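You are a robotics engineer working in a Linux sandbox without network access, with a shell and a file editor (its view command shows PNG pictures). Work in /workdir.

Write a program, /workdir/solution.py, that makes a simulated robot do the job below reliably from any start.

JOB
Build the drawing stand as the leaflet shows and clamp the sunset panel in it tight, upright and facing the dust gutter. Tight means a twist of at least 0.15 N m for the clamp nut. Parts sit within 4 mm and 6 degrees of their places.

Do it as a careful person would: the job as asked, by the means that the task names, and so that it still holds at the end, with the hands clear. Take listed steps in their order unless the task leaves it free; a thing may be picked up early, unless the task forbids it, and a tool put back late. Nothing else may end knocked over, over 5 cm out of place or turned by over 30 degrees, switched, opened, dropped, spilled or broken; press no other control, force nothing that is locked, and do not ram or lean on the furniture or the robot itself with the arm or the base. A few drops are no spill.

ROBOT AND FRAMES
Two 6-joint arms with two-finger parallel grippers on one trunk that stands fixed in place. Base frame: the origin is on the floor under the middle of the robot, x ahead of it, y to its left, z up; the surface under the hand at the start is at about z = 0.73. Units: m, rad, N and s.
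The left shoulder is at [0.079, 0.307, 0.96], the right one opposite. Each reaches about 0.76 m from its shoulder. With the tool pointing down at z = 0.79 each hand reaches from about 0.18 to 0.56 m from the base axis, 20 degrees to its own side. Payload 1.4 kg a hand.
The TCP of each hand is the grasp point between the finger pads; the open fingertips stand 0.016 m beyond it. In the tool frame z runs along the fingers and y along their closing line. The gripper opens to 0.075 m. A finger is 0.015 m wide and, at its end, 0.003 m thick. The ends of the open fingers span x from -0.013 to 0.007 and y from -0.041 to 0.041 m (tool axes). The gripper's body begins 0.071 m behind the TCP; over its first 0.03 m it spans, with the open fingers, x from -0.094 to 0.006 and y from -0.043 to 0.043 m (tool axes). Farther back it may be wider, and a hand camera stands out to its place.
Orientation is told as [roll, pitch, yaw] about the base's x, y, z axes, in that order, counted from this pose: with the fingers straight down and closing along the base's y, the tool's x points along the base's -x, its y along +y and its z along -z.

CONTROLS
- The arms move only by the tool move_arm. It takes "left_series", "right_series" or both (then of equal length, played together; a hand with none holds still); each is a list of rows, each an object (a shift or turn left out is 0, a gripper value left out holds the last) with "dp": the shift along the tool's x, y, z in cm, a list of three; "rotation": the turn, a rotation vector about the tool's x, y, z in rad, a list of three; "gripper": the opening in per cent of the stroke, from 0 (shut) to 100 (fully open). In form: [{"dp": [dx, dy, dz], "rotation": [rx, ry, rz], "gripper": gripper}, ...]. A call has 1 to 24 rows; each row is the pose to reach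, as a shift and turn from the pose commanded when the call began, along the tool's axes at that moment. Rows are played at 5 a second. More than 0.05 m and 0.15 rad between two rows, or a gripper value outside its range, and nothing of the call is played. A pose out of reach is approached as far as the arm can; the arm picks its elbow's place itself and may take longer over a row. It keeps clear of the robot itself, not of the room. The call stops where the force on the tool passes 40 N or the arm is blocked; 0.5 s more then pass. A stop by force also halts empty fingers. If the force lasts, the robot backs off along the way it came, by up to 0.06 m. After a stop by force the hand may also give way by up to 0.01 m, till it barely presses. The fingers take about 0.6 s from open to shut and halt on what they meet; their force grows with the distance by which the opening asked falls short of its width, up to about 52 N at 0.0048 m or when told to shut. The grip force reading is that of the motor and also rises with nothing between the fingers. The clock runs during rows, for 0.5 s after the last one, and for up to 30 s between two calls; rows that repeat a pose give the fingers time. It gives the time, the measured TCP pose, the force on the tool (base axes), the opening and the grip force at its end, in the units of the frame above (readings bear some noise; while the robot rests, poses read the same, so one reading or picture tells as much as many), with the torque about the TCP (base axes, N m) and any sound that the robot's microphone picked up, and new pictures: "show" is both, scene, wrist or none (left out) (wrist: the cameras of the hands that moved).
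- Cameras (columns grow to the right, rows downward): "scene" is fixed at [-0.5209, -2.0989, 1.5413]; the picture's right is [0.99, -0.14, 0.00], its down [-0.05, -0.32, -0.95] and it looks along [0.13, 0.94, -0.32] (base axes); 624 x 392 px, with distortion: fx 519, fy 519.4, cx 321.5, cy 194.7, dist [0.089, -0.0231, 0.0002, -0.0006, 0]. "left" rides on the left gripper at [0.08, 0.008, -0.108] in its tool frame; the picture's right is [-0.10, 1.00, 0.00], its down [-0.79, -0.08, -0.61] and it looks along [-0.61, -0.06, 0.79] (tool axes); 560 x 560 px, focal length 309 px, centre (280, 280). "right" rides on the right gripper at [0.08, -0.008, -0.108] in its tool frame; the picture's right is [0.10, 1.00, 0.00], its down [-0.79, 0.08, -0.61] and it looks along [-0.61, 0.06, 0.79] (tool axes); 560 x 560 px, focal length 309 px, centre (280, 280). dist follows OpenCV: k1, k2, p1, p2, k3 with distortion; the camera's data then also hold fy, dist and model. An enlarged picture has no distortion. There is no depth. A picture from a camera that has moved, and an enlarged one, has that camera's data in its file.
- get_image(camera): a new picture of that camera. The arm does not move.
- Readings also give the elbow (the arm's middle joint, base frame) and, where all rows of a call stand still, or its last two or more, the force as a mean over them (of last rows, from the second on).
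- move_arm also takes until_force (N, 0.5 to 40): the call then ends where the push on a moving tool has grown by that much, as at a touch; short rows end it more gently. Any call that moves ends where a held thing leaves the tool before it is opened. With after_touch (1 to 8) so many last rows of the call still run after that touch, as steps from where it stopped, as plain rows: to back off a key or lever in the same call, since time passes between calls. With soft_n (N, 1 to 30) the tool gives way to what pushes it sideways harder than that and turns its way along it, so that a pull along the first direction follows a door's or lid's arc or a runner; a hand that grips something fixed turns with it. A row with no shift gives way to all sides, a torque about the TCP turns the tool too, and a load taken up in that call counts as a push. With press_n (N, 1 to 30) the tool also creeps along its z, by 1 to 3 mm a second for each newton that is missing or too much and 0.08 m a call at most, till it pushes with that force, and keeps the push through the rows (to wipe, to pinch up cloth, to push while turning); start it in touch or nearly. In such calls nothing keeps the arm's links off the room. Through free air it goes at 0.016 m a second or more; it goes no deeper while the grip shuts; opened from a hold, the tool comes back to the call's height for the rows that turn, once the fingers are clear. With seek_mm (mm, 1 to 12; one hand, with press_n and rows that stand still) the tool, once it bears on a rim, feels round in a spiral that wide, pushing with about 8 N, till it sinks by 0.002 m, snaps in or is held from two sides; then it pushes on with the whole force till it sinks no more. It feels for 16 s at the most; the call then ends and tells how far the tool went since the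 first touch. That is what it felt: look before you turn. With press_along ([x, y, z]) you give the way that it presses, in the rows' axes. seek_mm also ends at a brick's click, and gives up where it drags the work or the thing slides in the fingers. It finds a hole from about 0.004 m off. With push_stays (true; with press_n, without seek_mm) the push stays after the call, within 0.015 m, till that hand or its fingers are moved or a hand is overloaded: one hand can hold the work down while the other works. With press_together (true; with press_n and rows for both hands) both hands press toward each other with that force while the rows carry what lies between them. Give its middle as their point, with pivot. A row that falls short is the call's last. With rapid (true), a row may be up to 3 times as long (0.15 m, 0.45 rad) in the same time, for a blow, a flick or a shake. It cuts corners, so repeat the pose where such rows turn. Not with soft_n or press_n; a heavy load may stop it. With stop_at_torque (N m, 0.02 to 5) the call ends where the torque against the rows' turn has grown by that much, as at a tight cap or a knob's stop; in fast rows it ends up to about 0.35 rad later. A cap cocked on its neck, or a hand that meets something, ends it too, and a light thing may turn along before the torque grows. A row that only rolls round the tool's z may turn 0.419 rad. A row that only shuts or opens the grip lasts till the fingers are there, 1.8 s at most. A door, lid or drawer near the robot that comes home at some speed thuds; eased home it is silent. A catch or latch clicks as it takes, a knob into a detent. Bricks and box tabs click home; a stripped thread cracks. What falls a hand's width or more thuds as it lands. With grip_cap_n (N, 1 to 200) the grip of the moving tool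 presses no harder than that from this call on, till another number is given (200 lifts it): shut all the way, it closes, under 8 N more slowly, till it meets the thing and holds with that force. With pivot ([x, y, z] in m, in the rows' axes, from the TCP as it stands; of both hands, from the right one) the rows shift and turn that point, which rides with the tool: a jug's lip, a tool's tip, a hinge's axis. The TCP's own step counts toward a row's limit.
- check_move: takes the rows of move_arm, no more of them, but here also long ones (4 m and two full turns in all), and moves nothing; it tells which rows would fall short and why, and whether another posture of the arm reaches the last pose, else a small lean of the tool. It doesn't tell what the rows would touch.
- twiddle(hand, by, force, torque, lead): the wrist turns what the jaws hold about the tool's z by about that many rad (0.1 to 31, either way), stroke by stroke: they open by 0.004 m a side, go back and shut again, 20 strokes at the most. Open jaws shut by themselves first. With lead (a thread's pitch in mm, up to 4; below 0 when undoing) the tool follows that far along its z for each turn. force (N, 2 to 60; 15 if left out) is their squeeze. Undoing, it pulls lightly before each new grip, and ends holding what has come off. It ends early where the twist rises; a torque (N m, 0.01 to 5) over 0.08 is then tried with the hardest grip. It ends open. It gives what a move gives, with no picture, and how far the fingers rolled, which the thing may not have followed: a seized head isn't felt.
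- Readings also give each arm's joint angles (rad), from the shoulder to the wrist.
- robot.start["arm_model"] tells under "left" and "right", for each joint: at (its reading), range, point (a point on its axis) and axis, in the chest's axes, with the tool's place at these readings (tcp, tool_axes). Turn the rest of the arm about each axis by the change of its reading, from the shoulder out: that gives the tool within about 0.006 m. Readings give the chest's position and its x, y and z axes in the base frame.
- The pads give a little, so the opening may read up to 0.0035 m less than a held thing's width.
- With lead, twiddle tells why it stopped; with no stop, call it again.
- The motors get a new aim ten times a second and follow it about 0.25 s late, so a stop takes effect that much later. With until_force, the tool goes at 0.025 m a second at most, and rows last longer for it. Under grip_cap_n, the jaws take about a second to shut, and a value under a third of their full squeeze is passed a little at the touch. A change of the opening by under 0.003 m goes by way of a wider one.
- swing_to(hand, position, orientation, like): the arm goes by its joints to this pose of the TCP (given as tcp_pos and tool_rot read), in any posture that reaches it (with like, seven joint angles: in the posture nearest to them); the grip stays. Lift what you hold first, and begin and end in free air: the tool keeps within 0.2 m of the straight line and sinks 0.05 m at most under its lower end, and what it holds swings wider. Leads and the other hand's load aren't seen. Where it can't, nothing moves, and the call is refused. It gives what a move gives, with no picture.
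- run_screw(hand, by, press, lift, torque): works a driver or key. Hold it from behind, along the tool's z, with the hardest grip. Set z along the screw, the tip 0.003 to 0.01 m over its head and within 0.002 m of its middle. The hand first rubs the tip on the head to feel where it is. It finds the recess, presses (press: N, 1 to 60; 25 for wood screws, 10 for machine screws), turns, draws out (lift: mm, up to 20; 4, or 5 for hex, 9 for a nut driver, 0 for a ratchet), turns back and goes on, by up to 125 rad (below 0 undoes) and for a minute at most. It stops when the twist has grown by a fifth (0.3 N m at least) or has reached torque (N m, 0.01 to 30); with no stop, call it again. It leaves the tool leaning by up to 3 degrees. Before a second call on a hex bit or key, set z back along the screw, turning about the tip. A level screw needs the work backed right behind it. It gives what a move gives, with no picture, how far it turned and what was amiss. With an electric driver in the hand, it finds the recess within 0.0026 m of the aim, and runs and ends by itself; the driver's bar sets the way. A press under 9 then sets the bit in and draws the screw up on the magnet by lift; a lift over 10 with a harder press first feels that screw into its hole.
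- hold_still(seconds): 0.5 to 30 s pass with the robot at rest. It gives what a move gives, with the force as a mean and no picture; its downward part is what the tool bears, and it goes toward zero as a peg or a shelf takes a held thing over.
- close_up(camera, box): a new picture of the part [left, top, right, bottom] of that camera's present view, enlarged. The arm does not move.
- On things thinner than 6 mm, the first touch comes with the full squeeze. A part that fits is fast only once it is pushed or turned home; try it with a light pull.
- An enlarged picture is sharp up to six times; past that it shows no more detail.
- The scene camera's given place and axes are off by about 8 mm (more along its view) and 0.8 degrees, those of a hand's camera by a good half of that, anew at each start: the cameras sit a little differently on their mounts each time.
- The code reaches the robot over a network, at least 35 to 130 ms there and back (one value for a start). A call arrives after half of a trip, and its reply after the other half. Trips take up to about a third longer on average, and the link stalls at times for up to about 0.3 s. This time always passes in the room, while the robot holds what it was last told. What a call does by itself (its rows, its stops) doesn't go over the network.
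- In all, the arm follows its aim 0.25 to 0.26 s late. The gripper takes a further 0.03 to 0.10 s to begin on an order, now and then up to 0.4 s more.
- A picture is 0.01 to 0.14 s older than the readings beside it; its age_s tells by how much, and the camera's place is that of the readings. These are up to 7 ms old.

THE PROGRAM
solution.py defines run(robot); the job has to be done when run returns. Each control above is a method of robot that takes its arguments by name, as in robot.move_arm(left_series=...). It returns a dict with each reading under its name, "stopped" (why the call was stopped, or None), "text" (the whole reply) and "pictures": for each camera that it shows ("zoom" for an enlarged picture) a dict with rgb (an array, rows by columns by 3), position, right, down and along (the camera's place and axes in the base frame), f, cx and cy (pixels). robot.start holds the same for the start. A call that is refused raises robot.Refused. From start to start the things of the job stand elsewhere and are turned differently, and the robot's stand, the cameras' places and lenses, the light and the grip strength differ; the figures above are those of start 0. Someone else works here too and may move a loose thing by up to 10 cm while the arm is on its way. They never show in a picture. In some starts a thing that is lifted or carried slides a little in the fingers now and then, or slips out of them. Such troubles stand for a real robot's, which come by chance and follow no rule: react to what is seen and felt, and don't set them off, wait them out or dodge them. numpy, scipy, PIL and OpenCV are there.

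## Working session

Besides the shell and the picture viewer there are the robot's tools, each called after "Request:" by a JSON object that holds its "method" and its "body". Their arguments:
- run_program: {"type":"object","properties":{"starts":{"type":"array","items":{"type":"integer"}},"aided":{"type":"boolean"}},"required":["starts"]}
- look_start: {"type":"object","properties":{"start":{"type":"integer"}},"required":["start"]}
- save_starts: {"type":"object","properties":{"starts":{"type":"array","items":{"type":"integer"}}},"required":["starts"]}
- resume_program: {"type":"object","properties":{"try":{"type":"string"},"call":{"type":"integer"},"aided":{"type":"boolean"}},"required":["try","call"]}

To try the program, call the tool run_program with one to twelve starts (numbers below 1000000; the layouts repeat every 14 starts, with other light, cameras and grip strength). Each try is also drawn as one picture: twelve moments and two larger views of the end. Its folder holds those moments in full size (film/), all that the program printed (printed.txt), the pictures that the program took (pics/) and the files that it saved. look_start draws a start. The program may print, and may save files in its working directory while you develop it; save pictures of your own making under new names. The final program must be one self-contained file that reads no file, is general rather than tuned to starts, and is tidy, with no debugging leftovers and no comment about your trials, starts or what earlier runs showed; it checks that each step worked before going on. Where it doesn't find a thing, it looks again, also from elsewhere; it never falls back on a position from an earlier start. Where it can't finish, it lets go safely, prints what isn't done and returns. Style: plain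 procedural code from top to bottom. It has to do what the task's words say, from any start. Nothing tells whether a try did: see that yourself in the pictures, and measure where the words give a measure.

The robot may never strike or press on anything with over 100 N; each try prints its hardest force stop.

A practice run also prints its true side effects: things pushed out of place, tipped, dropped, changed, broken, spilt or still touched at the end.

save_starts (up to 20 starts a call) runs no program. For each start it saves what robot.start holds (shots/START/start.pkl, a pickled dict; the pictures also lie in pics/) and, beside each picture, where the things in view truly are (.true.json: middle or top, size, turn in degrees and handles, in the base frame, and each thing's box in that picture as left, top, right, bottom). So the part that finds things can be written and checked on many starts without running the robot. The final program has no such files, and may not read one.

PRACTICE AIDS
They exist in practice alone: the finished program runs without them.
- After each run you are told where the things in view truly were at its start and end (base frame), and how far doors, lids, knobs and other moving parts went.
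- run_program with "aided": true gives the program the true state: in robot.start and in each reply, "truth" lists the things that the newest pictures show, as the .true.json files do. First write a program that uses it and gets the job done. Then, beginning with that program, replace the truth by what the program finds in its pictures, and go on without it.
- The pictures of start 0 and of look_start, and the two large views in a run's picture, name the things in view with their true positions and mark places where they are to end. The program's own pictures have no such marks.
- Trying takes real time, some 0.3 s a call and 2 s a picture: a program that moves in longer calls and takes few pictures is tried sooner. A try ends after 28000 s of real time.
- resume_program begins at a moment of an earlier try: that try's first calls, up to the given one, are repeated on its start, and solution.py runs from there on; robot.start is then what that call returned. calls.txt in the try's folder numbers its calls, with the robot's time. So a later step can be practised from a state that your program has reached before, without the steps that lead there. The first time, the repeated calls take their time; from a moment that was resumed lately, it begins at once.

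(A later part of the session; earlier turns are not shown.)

View /workdir/pics/m0.png

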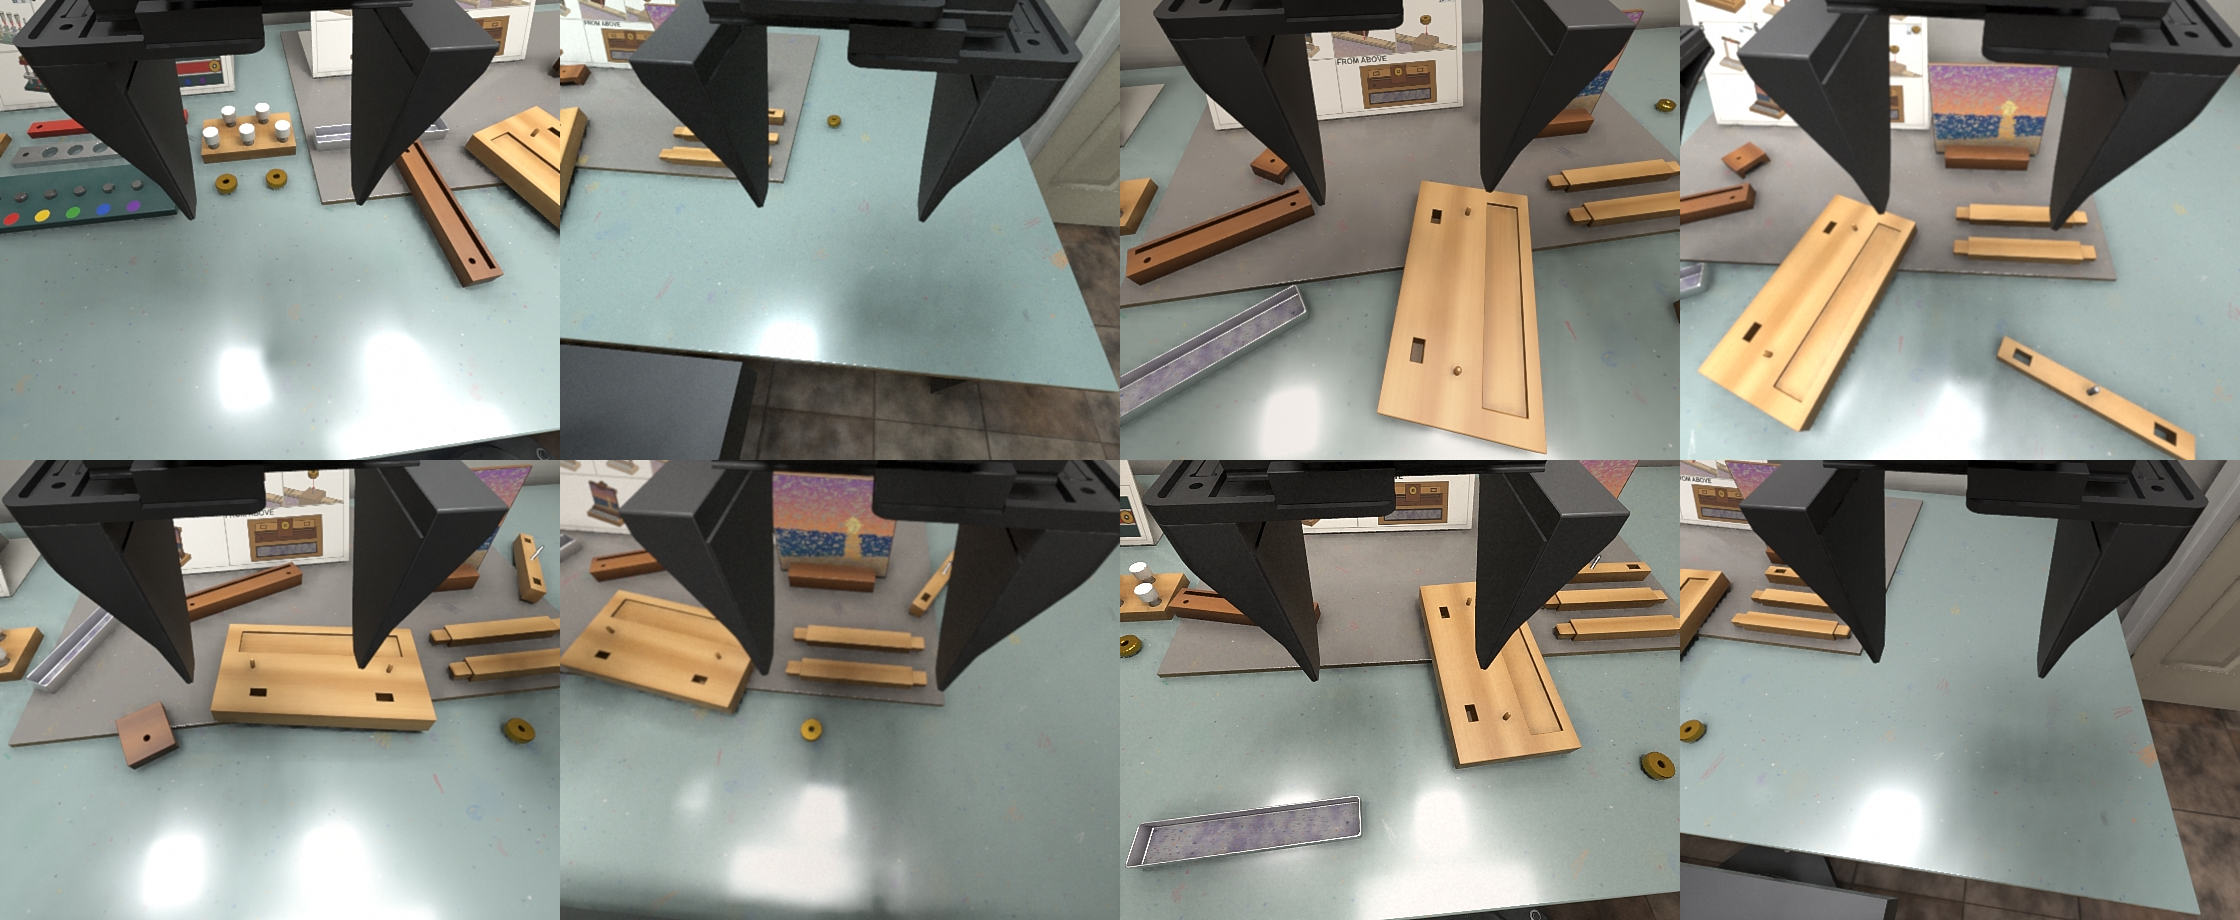

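View /workdir/pics/m1.png

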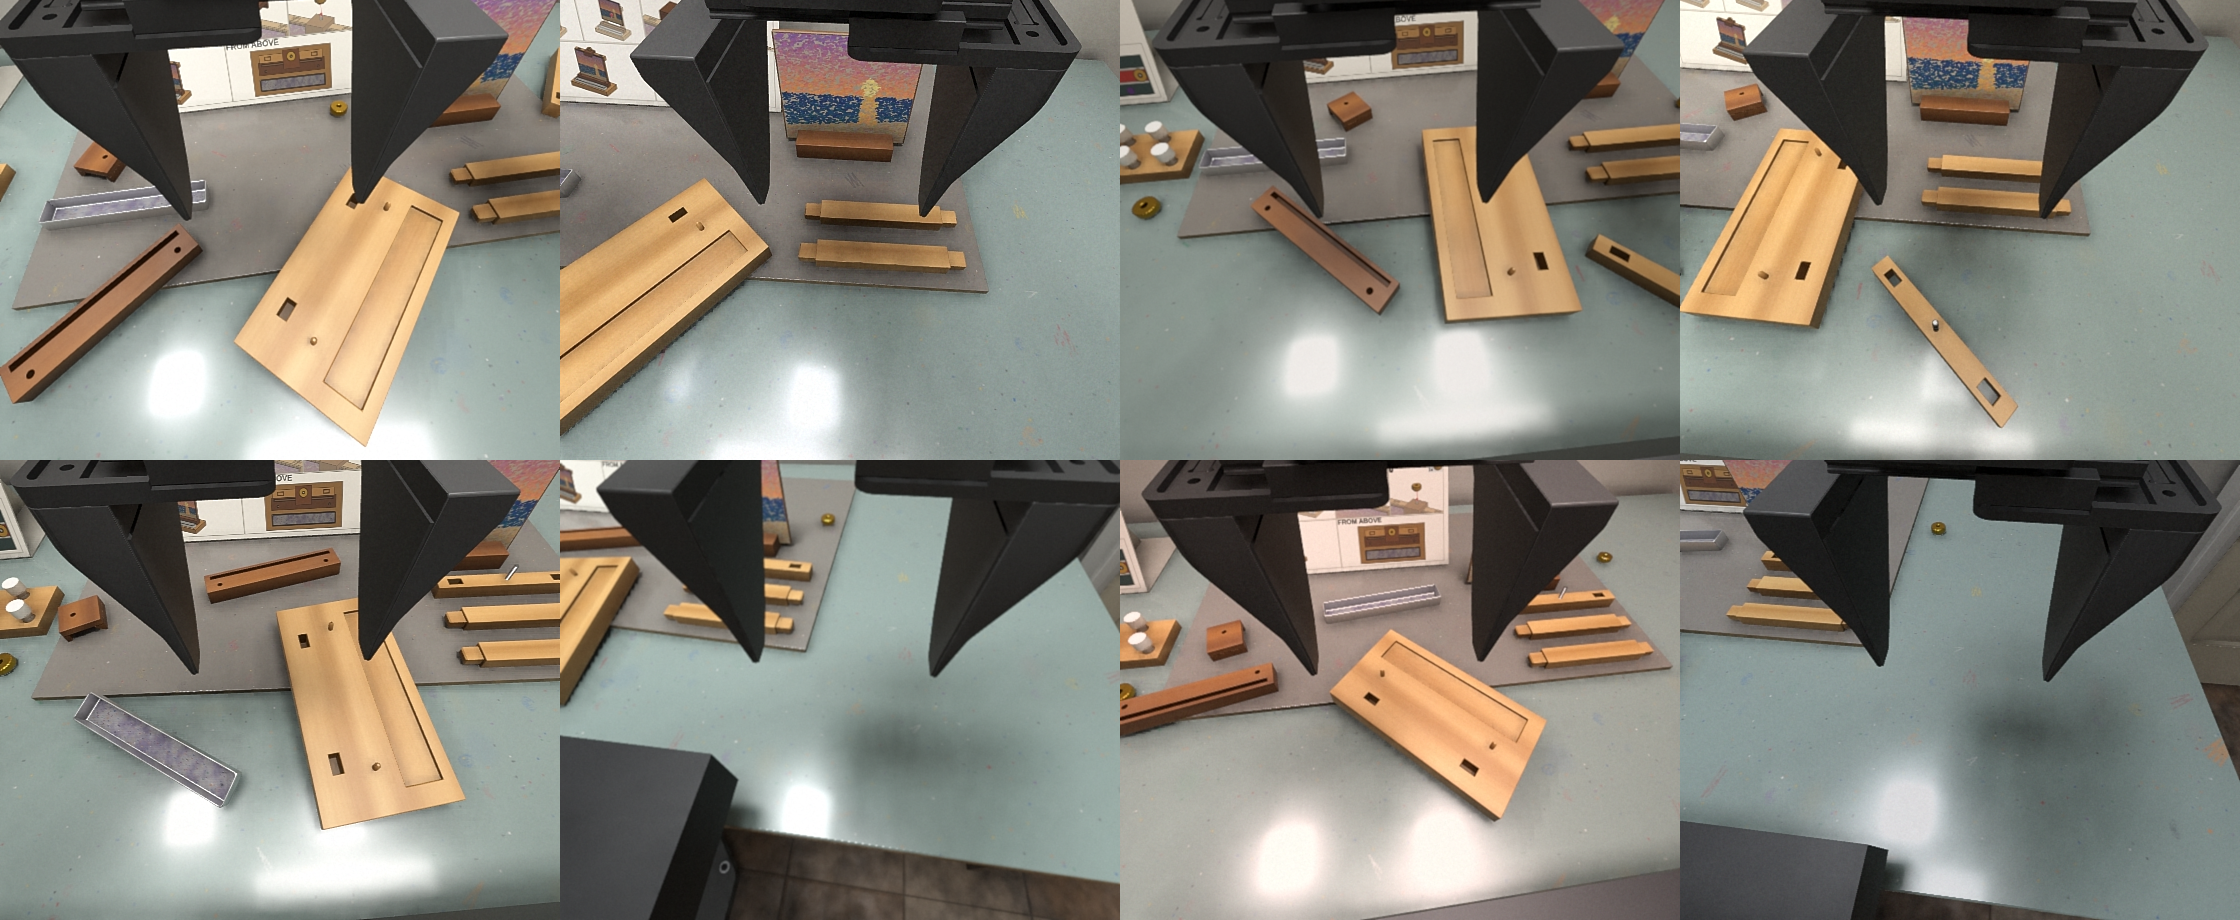

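```bash
mkdir -p /workdir/dev; cd /workdir; cat > dev/lib0.py <<'E'
import numpy as np, time, pickle, os
from scipy.spatial.transform import Rotation as Rot
from PIL import Image
R0=np.diag([-1.,1.,-1.])
def rpy2R(r): return Rot.from_euler('xyz',r).as_matrix()@R0
def R2rpy(R): return Rot.from_matrix(R@R0).as_euler('xyz')
def pose(r,h): return np.array(r[h+'_tcp_pos']),rpy2R(r[h+'_tool_rot'])
E
cat dev/lib0.py > solution.py; cat >> solution.py <<'E'
def run(robot):
    print(os.getcwd(), os.listdir('.'))
    r=robot.swing_to(hand='left',position=[0.45,0.15,1.0],orientation=[0,-0.8,0])
    print(r['text'])
    r=robot.get_image(camera='left'); print(r['text']); print(r.keys())
    for b in [[100,0,460,330],[100,20,290,180],[270,20,460,180],[100,150,290,310],[270,150,460,310]]:
        r=robot.close_up(camera='left',box=b); print(r['text'])
        print({k:(v if k!='rgb' else v.shape) for k,v in r['pictures']['zoom'].items()})
    print(r.get('truth'))
E
```

```text
(no output)
```

Request:
{"method": "run_program", "body": {"starts": [1], "aided": true}}

```text
start 1: the program ran to its end; ended at 2 s after 7 calls; force stops 0; side effects: none; picture: runs/003_start1/film.png
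truly, at the start (base frame, m): stand base middle [0.349, 0.023, 0.759], turned -19.0 degrees; stand post middle [0.417, -0.225, 0.748], turned -180.0 degrees; stand post middle [0.473, -0.225, 0.748], turned -180.0 degrees; head rail middle [0.26, -0.277, 0.753], turned 66.0 degrees; grooved ledge middle [0.457, 0.285, 0.751], turned -70.0 degrees; dust gutter middle [0.324, 0.285, 0.74], turned -67.0 degrees; sunset panel middle [0.609, -0.175, 0.829], turned -90.0 degrees; panel clamp middle [0.568, 0.24, 0.75], turned 57.0 degrees; clamp nut middle [0.622, -0.422, 0.737], turned 62.0 degrees; drawing board middle [0.632, 0.025, 0.734], turned -90.0 degrees; slotted block middle [0.607, -0.175, 0.753], turned -90.0 degrees
truly, at the end (base frame, m): stand base middle [0.349, 0.023, 0.759], turned -19.0 degrees; stand post middle [0.417, -0.225, 0.748], turned -180.0 degrees; stand post middle [0.473, -0.225, 0.748], turned -180.0 degrees; head rail middle [0.26, -0.277, 0.753], turned 66.0 degrees; grooved ledge middle [0.457, 0.285, 0.751], turned -70.0 degrees; dust gutter middle [0.324, 0.285, 0.74], turned -67.0 degrees; sunset panel middle [0.609, -0.175, 0.829], turned -90.0 degrees; panel clamp middle [0.568, 0.24, 0.75], turned 57.0 degrees; clamp nut middle [0.622, -0.422, 0.737], turned 62.0 degrees; drawing board middle [0.632, 0.025, 0.734], turned -90.0 degrees; drawing stand leaflet middle [0.766, 0.145, 0.872], turned -90.0 degrees; slotted block middle [0.607, -0.175, 0.753], turned -90.0 degrees; rammer holder middle [0.525, 0.485, 0.74], turned -90.0 degrees
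 810.5, 'age_s': 0.029, 'rgb': (560, 560, 3)}
2.95 times; it has an f, cx and cy of its own
{'position': array([0.3166, 0.1586, 1.0177]), 'right': array([0.0705, 0.9954, 0.064 ]), 'down': array([ 0.1144, -0.0719,  0.9909]), 'along': array([ 0.9909, -0.0625, -0.119 ]), 'f': 911.5, 'cx': 530.5, 'cy': 427.4, 'age_s': 0.039, 'rgb': (560, 560, 3)}
2.95 times; it has an f, cx and cy of its own
{'position': array([0.3166, 0.1586, 1.0177]), 'right': array([0.0705, 0.9954, 0.064 ]), 'down': array([ 0.1144, -0.0719,  0.9909]), 'along': array([ 0.9909, -0.0625, -0.119 ]), 'f': 911.5, 'cx': 29.5, 'cy': 427.4, 'age_s': 0.04, 'rgb': (560, 560, 3)}
[{'name': 'stand base', 'centre': [0.349, 0.023, 0.759], 'size': [0.24, 0.13, 0.044], 'yaw': -19.0, 'tilt': 3, 'foot_top_z': [0.73, 0.788]}, {'name': 'stand post', 'centre': [0.417, -0.225, 0.748], 'size': [0.026, 0.018, 0.19], 'yaw': -180.0, 'tilt': 90, 'foot_top_z': [0.739, 0.757]}, {'name': 'stand post', 'centre': [0.473, -0.225, 0.748], 'size': [0.026, 0.018, 0.19], 'yaw': -180.0, 'tilt': 90, 'foot_top_z': [0.739, 0.757]}, {'name': 'head rail', 'centre': [0.26, -0.277, 0.753], 'size': [0.19, 0.022, 0.047], 'yaw': 66.0, 'tilt': 0, 'foot_top_z': [0.73, 0.777]}, {'name': 'grooved ledge', 'centre': [0.457, 0.285, 0.751], 'size': [0.2, 0.036, 0.024], 'yaw': -70.0, 'tilt': 0, 'foot_top_z': [0.739, 0.763]}, {'name': 'dust gutter', 'centre': [0.324, 0.285, 0.74], 'size': [0.2, 0.034, 0.02], 'yaw': -67.0, 'tilt': 0, 'foot_top_z': [0.73, 0.75]}, {'name': 'sunset panel', 'centre': [0.609, -0.175, 0.829], 'size': [0.18, 0.006, 0.163], 'yaw': -90.0, 'tilt': 2, 'foot_top_z': [0.747, 0.91]}, {'name': 'panel clamp', 'centre': [0.568, 0.24, 0.75], 'size': [0.05, 0.053, 0.022], 'yaw': 57.0, 'tilt': 0, 'foot_top_z': [0.739, 0.761]}, {'name': 'clamp nut', 'centre':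 [0.622, -0.422, 0.737], 'size': [0.028, 0.028, 0.014], 'yaw': 62.0, 'tilt': 0, 'foot_top_z': [0.73, 0.744]}, {'name': 'drawing board', 'centre': [0.632, 0.025, 0.734], 'size': [0.74, 0.49, 0.009], 'yaw': -90.0, 'tilt': 0, 'foot_top_z': [0.73, 0.739]}, {'name': 'drawing stand leaflet', 'centre': [0.766, 0.145, 0.872], 'size': [0.42, 0.193, 0.265], 'yaw': -90.0, 'tilt': 0, 'foot_top_z': [0.739, 1.004]}, {'name': 'slotted block', 'centre': [0.607, -0.175, 0.753], 'size': [0.14, 0.07, 0.028], 'yaw': -90.0, 'tilt': 0, 'foot_top_z': [0.739, 0.767]}, {'name': 'rammer holder', 'centre': [0.525, 0.485, 0.74], 'size': [0.14, 0.08, 0.02], 'yaw': -90.0, 'tilt': 0, 'foot_top_z': [0.73, 0.75]}]
```

```bash
cd /workdir; ls -R runs/003_start1 | head -50; head -c 2500 runs/003_start1/printed.txt; cat runs/003_start1/calls.txt
```

```text
runs/003_start1:
calls.txt
film
film.png
pics
printed.txt
solution.py

runs/003_start1/film:
00_0s.png
01_0s.png
02_0s.png
03_0s.png
04_0s.png
05_0s.png
06_2s.png
07_2s.png
08_2s.png
09_2s.png
10_2s.png
11_2s.png

runs/003_start1/pics:
000_left.json
000_left.png
000_right.json
000_right.png
000_scene.json
000_scene.png
002_left.json
002_left.png
003_zoom.json
003_zoom.png
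004_zoom.json
004_zoom.png
005_zoom.json
005_zoom.png
006_zoom.json
006_zoom.png
007_zoom.json
007_zoom.png
/workdir/runs/003_start1 ['.link', 'solution.py', 'printed.txt', 'pics']
time_s: 1.1
left_tcp_pos: [0.4499, 0.1489, 0.9992]
left_tool_rot: [-0.005, -0.792, 0.0]
left_force: [1.2, -0.7, -0.4]
left_moment: [-0.04, 0.0, -0.02]
left_grip_width: 0.075
left_gripper_force: 0.1
left_joint angles: [0.463, 0.063, 0.0, 1.833, 0.508, 1.888, 0.335]
left_elbow: [0.093, 0.284, 1.2229]
right_tcp_pos: [0.2941, -0.1574, 1.0255]
right_tool_rot: [0.005, 0.002, 0.005]
right_force: [-1.0, 0.4, -0.1]
right_moment: [0.03, 0.0, 0.01]
right_grip_width: 0.075
right_gripper_force: 0.0
right_joint angles: [0.473, 0.169, 0.0, 1.459, 1.513, 1.566, 0.468]
right_elbow: [0.118, -0.271, 1.2199]
chest position: [-0.0001, -0.0, 0.9599]
chest axes: [[1.0, 0.0, 0.0], [0.0, 1.0, 0.0], [0.0, 0.0, 1.0]]
taken
dict_keys(['stopped', 'text', 'taken', 'truth', 'pictures'])
1.56 times; it has an f, cx and cy of its own
{'position': array([0.3169, 0.1585, 1.018 ]), 'right': array([0.0701, 0.9954, 0.064 ]), 'down': array([ 0.115 , -0.0718,  0.9908]), 'along': array([ 0.9909, -0.0621, -0.1195]), 'f': 481.1, 'cx': 280.0, 'cy': 435.6, 'age_s': 0.031, 'rgb': (560, 560, 3)}
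2.95 times; it has an f, cx and cy of its own
{'position': array([0.3166, 0.1585, 1.0178]), 'right': array([0.0706, 0.9954, 0.0636]), 'down': array([ 0.1142, -0.0714,  0.9909]), 'along': array([ 0.991 , -0.0627, -0.1187]), 'f': 911.5, 'cx': 530.5, 'cy': 810.5, 'age_s': 0.019, 'rgb': (560, 560, 3)}
2.95 times; it has an f, cx and cy of its own
{'position': array([0.3166, 0.1586, 1.0177]), 'right': array([0.0705, 0.9954, 0.0639]), 'down': array([ 0.1143, -0.0717,  0.9909]), 'along': array([ 0.9909, -0.0626, -0.1189]), 'f': 911.5, 'cx': 29.5, 'cy': 810.5, 'age_s': 0.029, 'rgb': (560, 560, 3)}
2.95 times; it has an f, cx and cy of its own
{'position': array([0.3166, 0.1586, 1.0177]), 'right': array([0.0705, 0.9954, 0.064 ]), 'down': array([ 0.1144, -0.0719,  0.9909]), 'along': array([ 0.9909, -0.0625, -0.119 ]), 'f': 911.5, 'cx': 530.5, 'cy': 427.4, 'age_s': 0.039, 'rgb': (560, 560, 3)}
2.95 times; it has an f, cx and cy of its own
{'position': array([0.3166, 0.1586, 1.0177]), 'right': array([0.0705, 0.9954, 0.064 ]), 'down': array([ 0.1144, -0.0719,  0.9909]), 'along': array([ 0.9909, -0.0625, -0.119 ]), 'f': 911.5, 'cx': 29.5, 'cy': 427.4, 'age_s': 0.04, 'rgb': (560, 560, 3)}
[{'name': 'stand base', 'centre': [0.349, 0.023, 0.759], 'size': [0.24, 0.13, 0.044], 'yaw': -19.0, 'tilt': 3, 'foot_top_z': [0.73, 0.788]}, {'name': 'stand post', 'cen1 1.1 s swing_to
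2 1.2 s get_image
3 1.3 s close_up
4 1.4 s close_up
5 1.6 s close_up
6 1.7 s close_up
7 1.8 s close_up
```

View /workdir/runs/003_start1/pics/002_left.png

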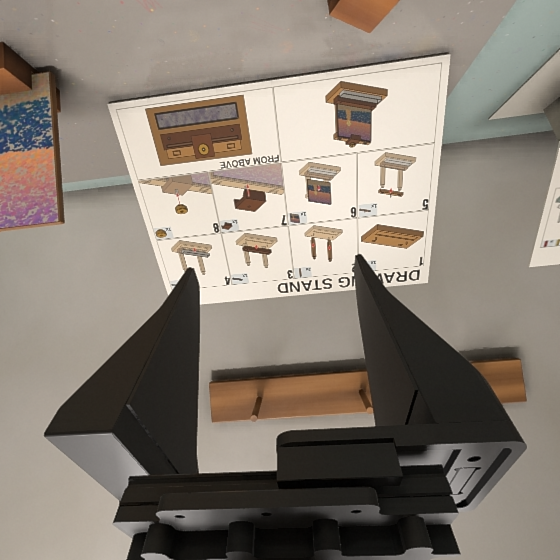

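View /workdir/runs/003_start1/film.png

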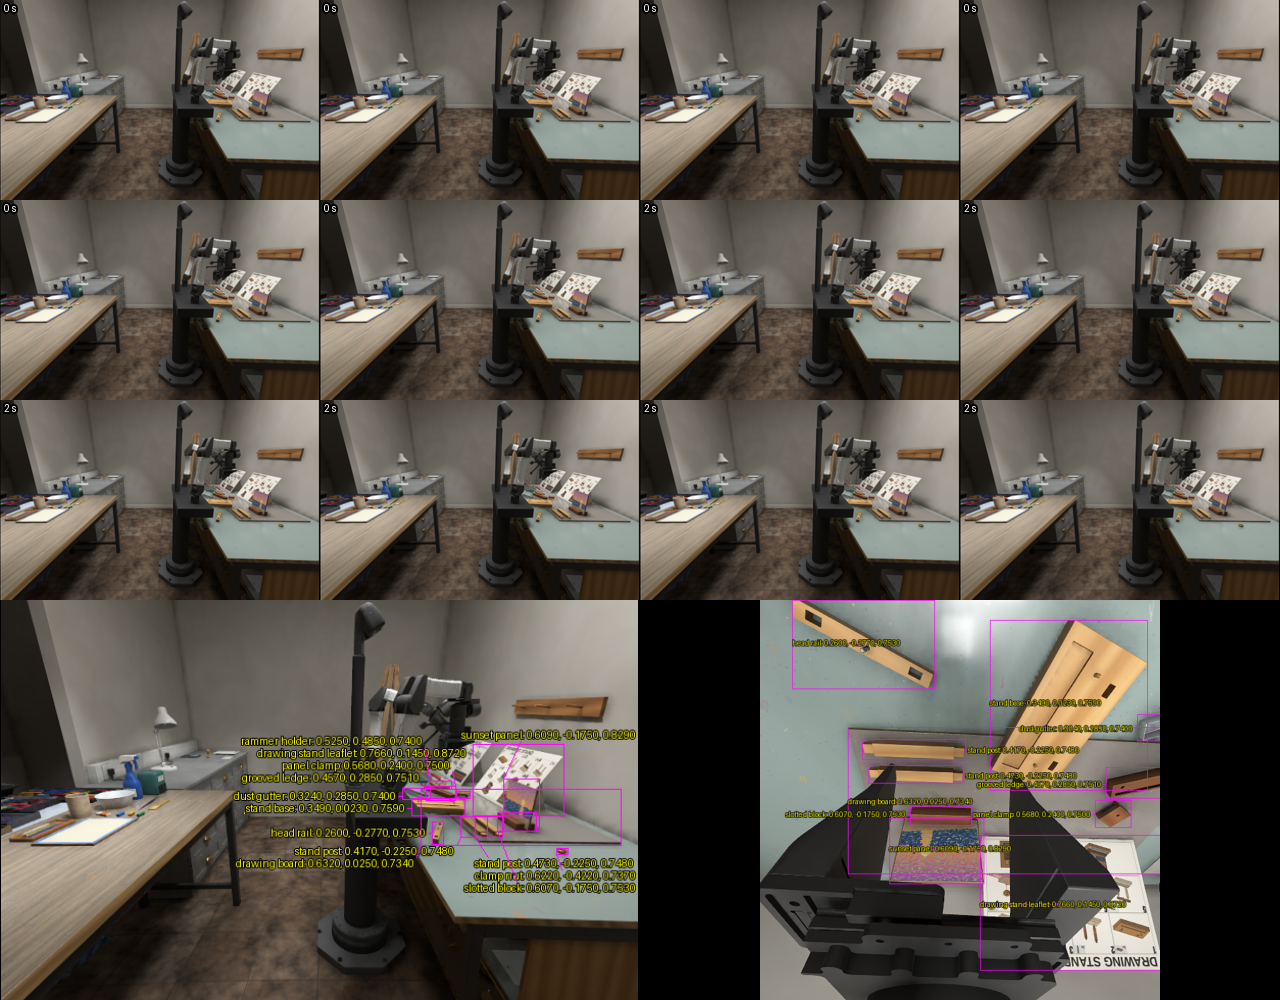

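```bash
cd /workdir; cat dev/lib0.py > solution.py; cat >> solution.py <<'E'
def run(robot):
    r=robot.swing_to(hand='left',position=[0.50,0.15,1.03],orientation=[0,-0.85,0])
    robot.hold_still(seconds=1)
    t=time.time()
    r=robot.get_image(camera='left')
    big=np.zeros((560*3,560*4,3),np.uint8)
    for i in range(3):
        for j in range(4):
            r=robot.close_up(camera='left',box=[85+j*100,i*100,185+j*100,100+i*100])
            big[i*560:i*560+560,j*560:j*560+560]=r['pictures']['zoom']['rgb']
    print(time.time()-t)
    Image.fromarray(big[::-1,::-1]).save('leaf.png')
E
```

```text
(no output)
```

Request:
{"method": "run_program", "body": {"starts": [1], "aided": true}}

```text
start 1: the program ran to its end; ended at 4 s after 15 calls; force stops 0; side effects: none; picture: runs/004_start1/film.png
truly, at the start (base frame, m): stand base middle [0.349, 0.023, 0.759], turned -19.0 degrees; stand post middle [0.417, -0.225, 0.748], turned -180.0 degrees; stand post middle [0.473, -0.225, 0.748], turned -180.0 degrees; head rail middle [0.26, -0.277, 0.753], turned 66.0 degrees; grooved ledge middle [0.457, 0.285, 0.751], turned -70.0 degrees; dust gutter middle [0.324, 0.285, 0.74], turned -67.0 degrees; sunset panel middle [0.609, -0.175, 0.829], turned -90.0 degrees; panel clamp middle [0.568, 0.24, 0.75], turned 57.0 degrees; clamp nut middle [0.622, -0.422, 0.737], turned 62.0 degrees; drawing board middle [0.632, 0.025, 0.734], turned -90.0 degrees; slotted block middle [0.607, -0.175, 0.753], turned -90.0 degrees
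truly, at the end (base frame, m): stand base middle [0.349, 0.023, 0.759], turned -19.0 degrees; stand post middle [0.417, -0.225, 0.748], turned -180.0 degrees; stand post middle [0.473, -0.225, 0.748], turned -180.0 degrees; head rail middle [0.26, -0.277, 0.753], turned 66.0 degrees; grooved ledge middle [0.457, 0.285, 0.751], turned -70.0 degrees; dust gutter middle [0.324, 0.285, 0.74], turned -67.0 degrees; sunset panel middle [0.609, -0.175, 0.829], turned -90.0 degrees; panel clamp middle [0.568, 0.24, 0.75], turned 57.0 degrees; clamp nut middle [0.622, -0.422, 0.737], turned 62.0 degrees; drawing stand leaflet middle [0.766, 0.145, 0.872], turned -90.0 degrees; drawing board middle [0.632, 0.025, 0.734], turned -90.0 degrees; slotted block middle [0.607, -0.175, 0.753], turned -90.0 degrees
7.769798517227173
```

View /workdir/runs/004_start1/leaf.png

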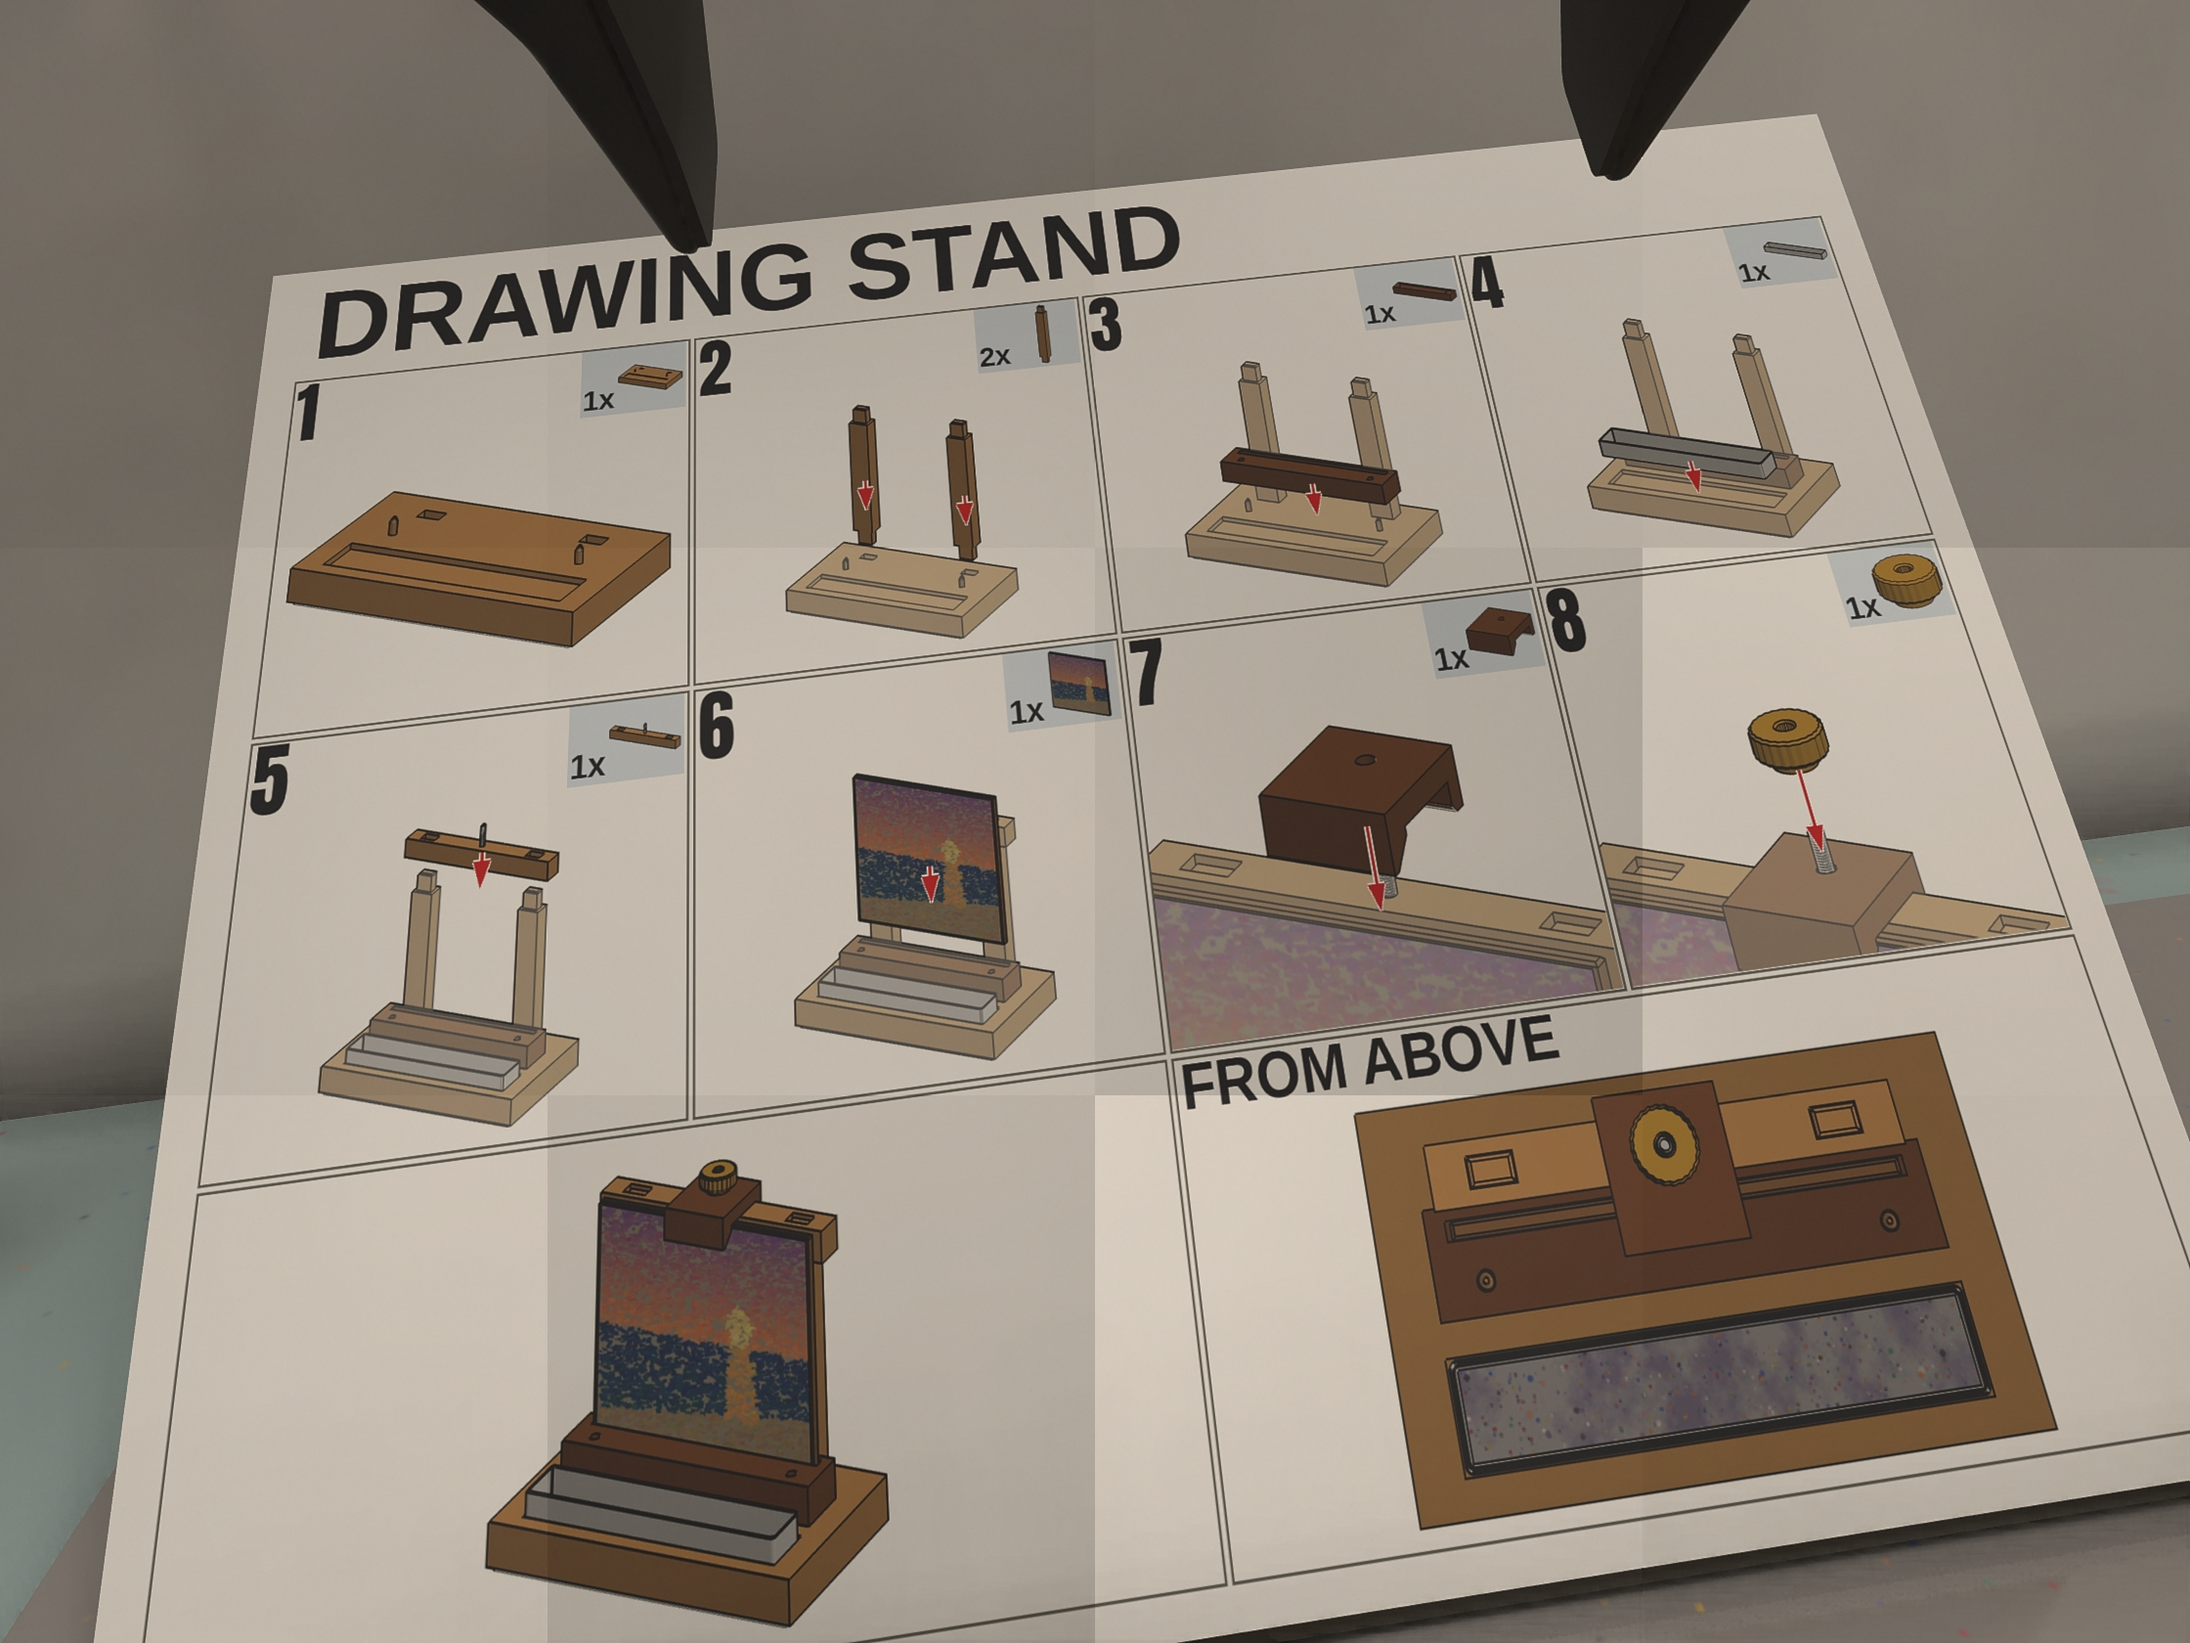

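```bash
cd /workdir
cat > /tmp/k.py <<'E'
import pickle,numpy as np
from scipy.spatial.transform import Rotation as Rot
np.set_printoptions(precision=4,suppress=True,linewidth=150)
for s in [0,1,5]:
  d=pickle.load(open(f'shots/{s}/start.pkl','rb'))
  for h in ['left','right']:
    m=d['arm_model'][h]
    P=np.array(m['point']);A=np.array(m['axis']);tcp=np.array(m['tcp']);R=np.array(m['tool_axes']).T
    q0=[0,0,0,np.pi/2,0,np.pi/2,0]
    for i in [0,1,3,4,5,6]:
        Q=Rot.from_rotvec(A[i]/np.linalg.norm(A[i])*(q0[i]-m['at'][i])).as_matrix()
        P[i+1:]=(P[i+1:]-P[i])@Q.T+P[i];A[i+1:]=A[i+1:]@Q.T;tcp=Q@(tcp-P[i])+P[i];R=Q@R
    if s==0: print(np.hstack([P,A]))
    print(tcp,R.ravel())
    p=d['pictures'][h]
    Rt=Rot.from_euler('xyz',d[h+'_tool_rot']).as_matrix()@np.diag([-1,1,-1]);pt=np.array(d[h+'_tcp_pos'])
    print('cam',Rt.T@(p['position']-pt),Rt.T@p['right'],Rt.T@p['down'],Rt.T@p['along'],p['f'],p['cx'],p['cy'],p.get('dist'))
for s in range(14):
  d=pickle.load(open(f'shots/{s}/start.pkl','rb'))
  print([(d['pictures'][h]['f'],d['pictures'][h]['cx'],d['pictures'][h]['rgb'].shape) for h in d['pictures']])
E
python3 /tmp/k.py
```

```text
[[ 0.06    0.3    -0.0409  0.      0.     -1.    ]
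 [ 0.08    0.3     0.      0.      1.      0.    ]
 [ 0.08    0.3     0.      0.      0.      0.    ]
 [ 0.08    0.3     0.264   0.      1.      0.    ]
 [ 0.325   0.3     0.324   0.      1.      0.    ]
 [ 0.399   0.3     0.3635  0.0002 -0.      1.    ]
 [ 0.4343  0.3     0.3239 -1.     -0.0001  0.0002]]
[0.5653 0.3    0.2799] [-0.0001 -0.      1.      0.0001  1.      0.0001 -1.      0.0001 -0.0002]
cam [ 0.0805  0.0079 -0.1077] [-0.0969  0.9952  0.0008] [-0.7864 -0.076  -0.613 ] [-0.6101 -0.06    0.7901] 309.2 280.0 280.0 None
[[ 0.06   -0.3    -0.0409  0.      0.      1.    ]
 [ 0.08   -0.3     0.     -0.0001  1.      0.    ]
 [ 0.08   -0.3     0.      0.      0.      0.    ]
 [ 0.08   -0.3     0.2641 -0.0001  1.      0.    ]
 [ 0.325  -0.3     0.324  -0.0001  1.      0.    ]
 [ 0.399  -0.3     0.3635  0.0001  0.     -1.    ]
 [ 0.4343 -0.3     0.324   1.      0.0001  0.0001]]
[ 0.5653 -0.3     0.28  ] [ 0.0001 -0.0001  1.     -0.0001  1.      0.0001 -1.     -0.      0.0001]
cam [ 0.0795 -0.0075 -0.107 ] [0.0965 0.9954 0.0003] [-0.7866  0.0764 -0.6127] [-0.6098  0.0589  0.7903] 309.2 280.0 280.0 None
[0.5653 0.3    0.28  ] [-0.  0.  1. -0.  1. -0. -1.  0. -0.]
cam [ 0.0798  0.0089 -0.108 ] [-0.0989  0.9951 -0.    ] [-0.7866 -0.0782 -0.6126] [-0.6096 -0.0605  0.7905] 309.2 280.0 280.0 None
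[ 0.5652 -0.3     0.2801] [-0.     -0.0001  1.     -0.      1.      0.0001 -1.     -0.     -0.    ]
cam [ 0.0794 -0.0079 -0.107 ] [ 0.0981  0.9952 -0.001 ] [-0.7873  0.077  -0.6117] [-0.6086  0.0609  0.7912] 309.2 280.0 280.0 None
[0.5653 0.3    0.2801] [ 0.0001 -0.0001  1.      0.0001  1.      0.     -1.      0.0001  0.0001]
cam [ 0.0791  0.0073 -0.1079] [-0.0978  0.9952  0.001 ] [-0.7875 -0.0768 -0.6116] [-0.6085 -0.0606  0.7913] 309.2 280.0 280.0 None
[ 0.5653 -0.3     0.2801] [ 0.0001  0.      1.     -0.      1.     -0.     -1.     -0.     -0.    ]
cam [ 0.0805 -0.0079 -0.1074] [0.0971 0.9952 0.0009] [-0.7875  0.0774 -0.6115] [-0.6087  0.0587  0.7912] 309.2 280.0 280.0 None
[(519.0, 321.5, (392, 624, 3)), (309.2, 280.0, (560, 560, 3)), (309.2, 280.0, (560, 560, 3))]
[(305.7, 321.5, (392, 624, 3)), (309.2, 280.0, (560, 560, 3)), (309.2, 280.0, (560, 560, 3))]
[(508.5, 321.5, (392, 624, 3)), (309.2, 280.0, (560, 560, 3)), (309.2, 280.0, (560, 560, 3))]
[(434.4, 321.5, (392, 624, 3)), (309.2, 280.0, (560, 560, 3)), (309.2, 280.0, (560, 560, 3))]
[(454.5, 321.5, (392, 624, 3)), (309.2, 280.0, (560, 560, 3)), (309.2, 280.0, (560, 560, 3))]
[(351.1, 321.5, (392, 624, 3)), (309.2, 280.0, (560, 560, 3)), (309.2, 280.0, (560, 560, 3))]
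[(356.6, 321.5, (392, 624, 3)), (309.2, 280.0, (560, 560, 3)), (309.2, 280.0, (560, 560, 3))]
[(446.0, 321.5, (392, 624, 3)), (309.2, 280.0, (560, 560, 3)), (309.2, 280.0, (560, 560, 3))]
[(417.9, 321.5, (392, 624, 3)), (309.2, 280.0, (560, 560, 3)), (309.2, 280.0, (560, 560, 3))]
[(340.7, 321.5, (392, 624, 3)), (309.2, 280.0, (560, 560, 3)), (309.2, 280.0, (560, 560, 3))]
[(449.1, 321.5, (392, 624, 3)), (309.2, 280.0, (560, 560, 3)), (309.2, 280.0, (560, 560, 3))]
[(329.2, 321.5, (392, 624, 3)), (309.2, 280.0, (560, 560, 3)), (309.2, 280.0, (560, 560, 3))]
[(391.5, 321.5, (392, 624, 3)), (309.2, 280.0, (560, 560, 3)), (309.2, 280.0, (560, 560, 3))]
[(433.3, 321.5, (392, 624, 3)), (309.2, 280.0, (560, 560, 3)), (309.2, 280.0, (560, 560, 3))]
```

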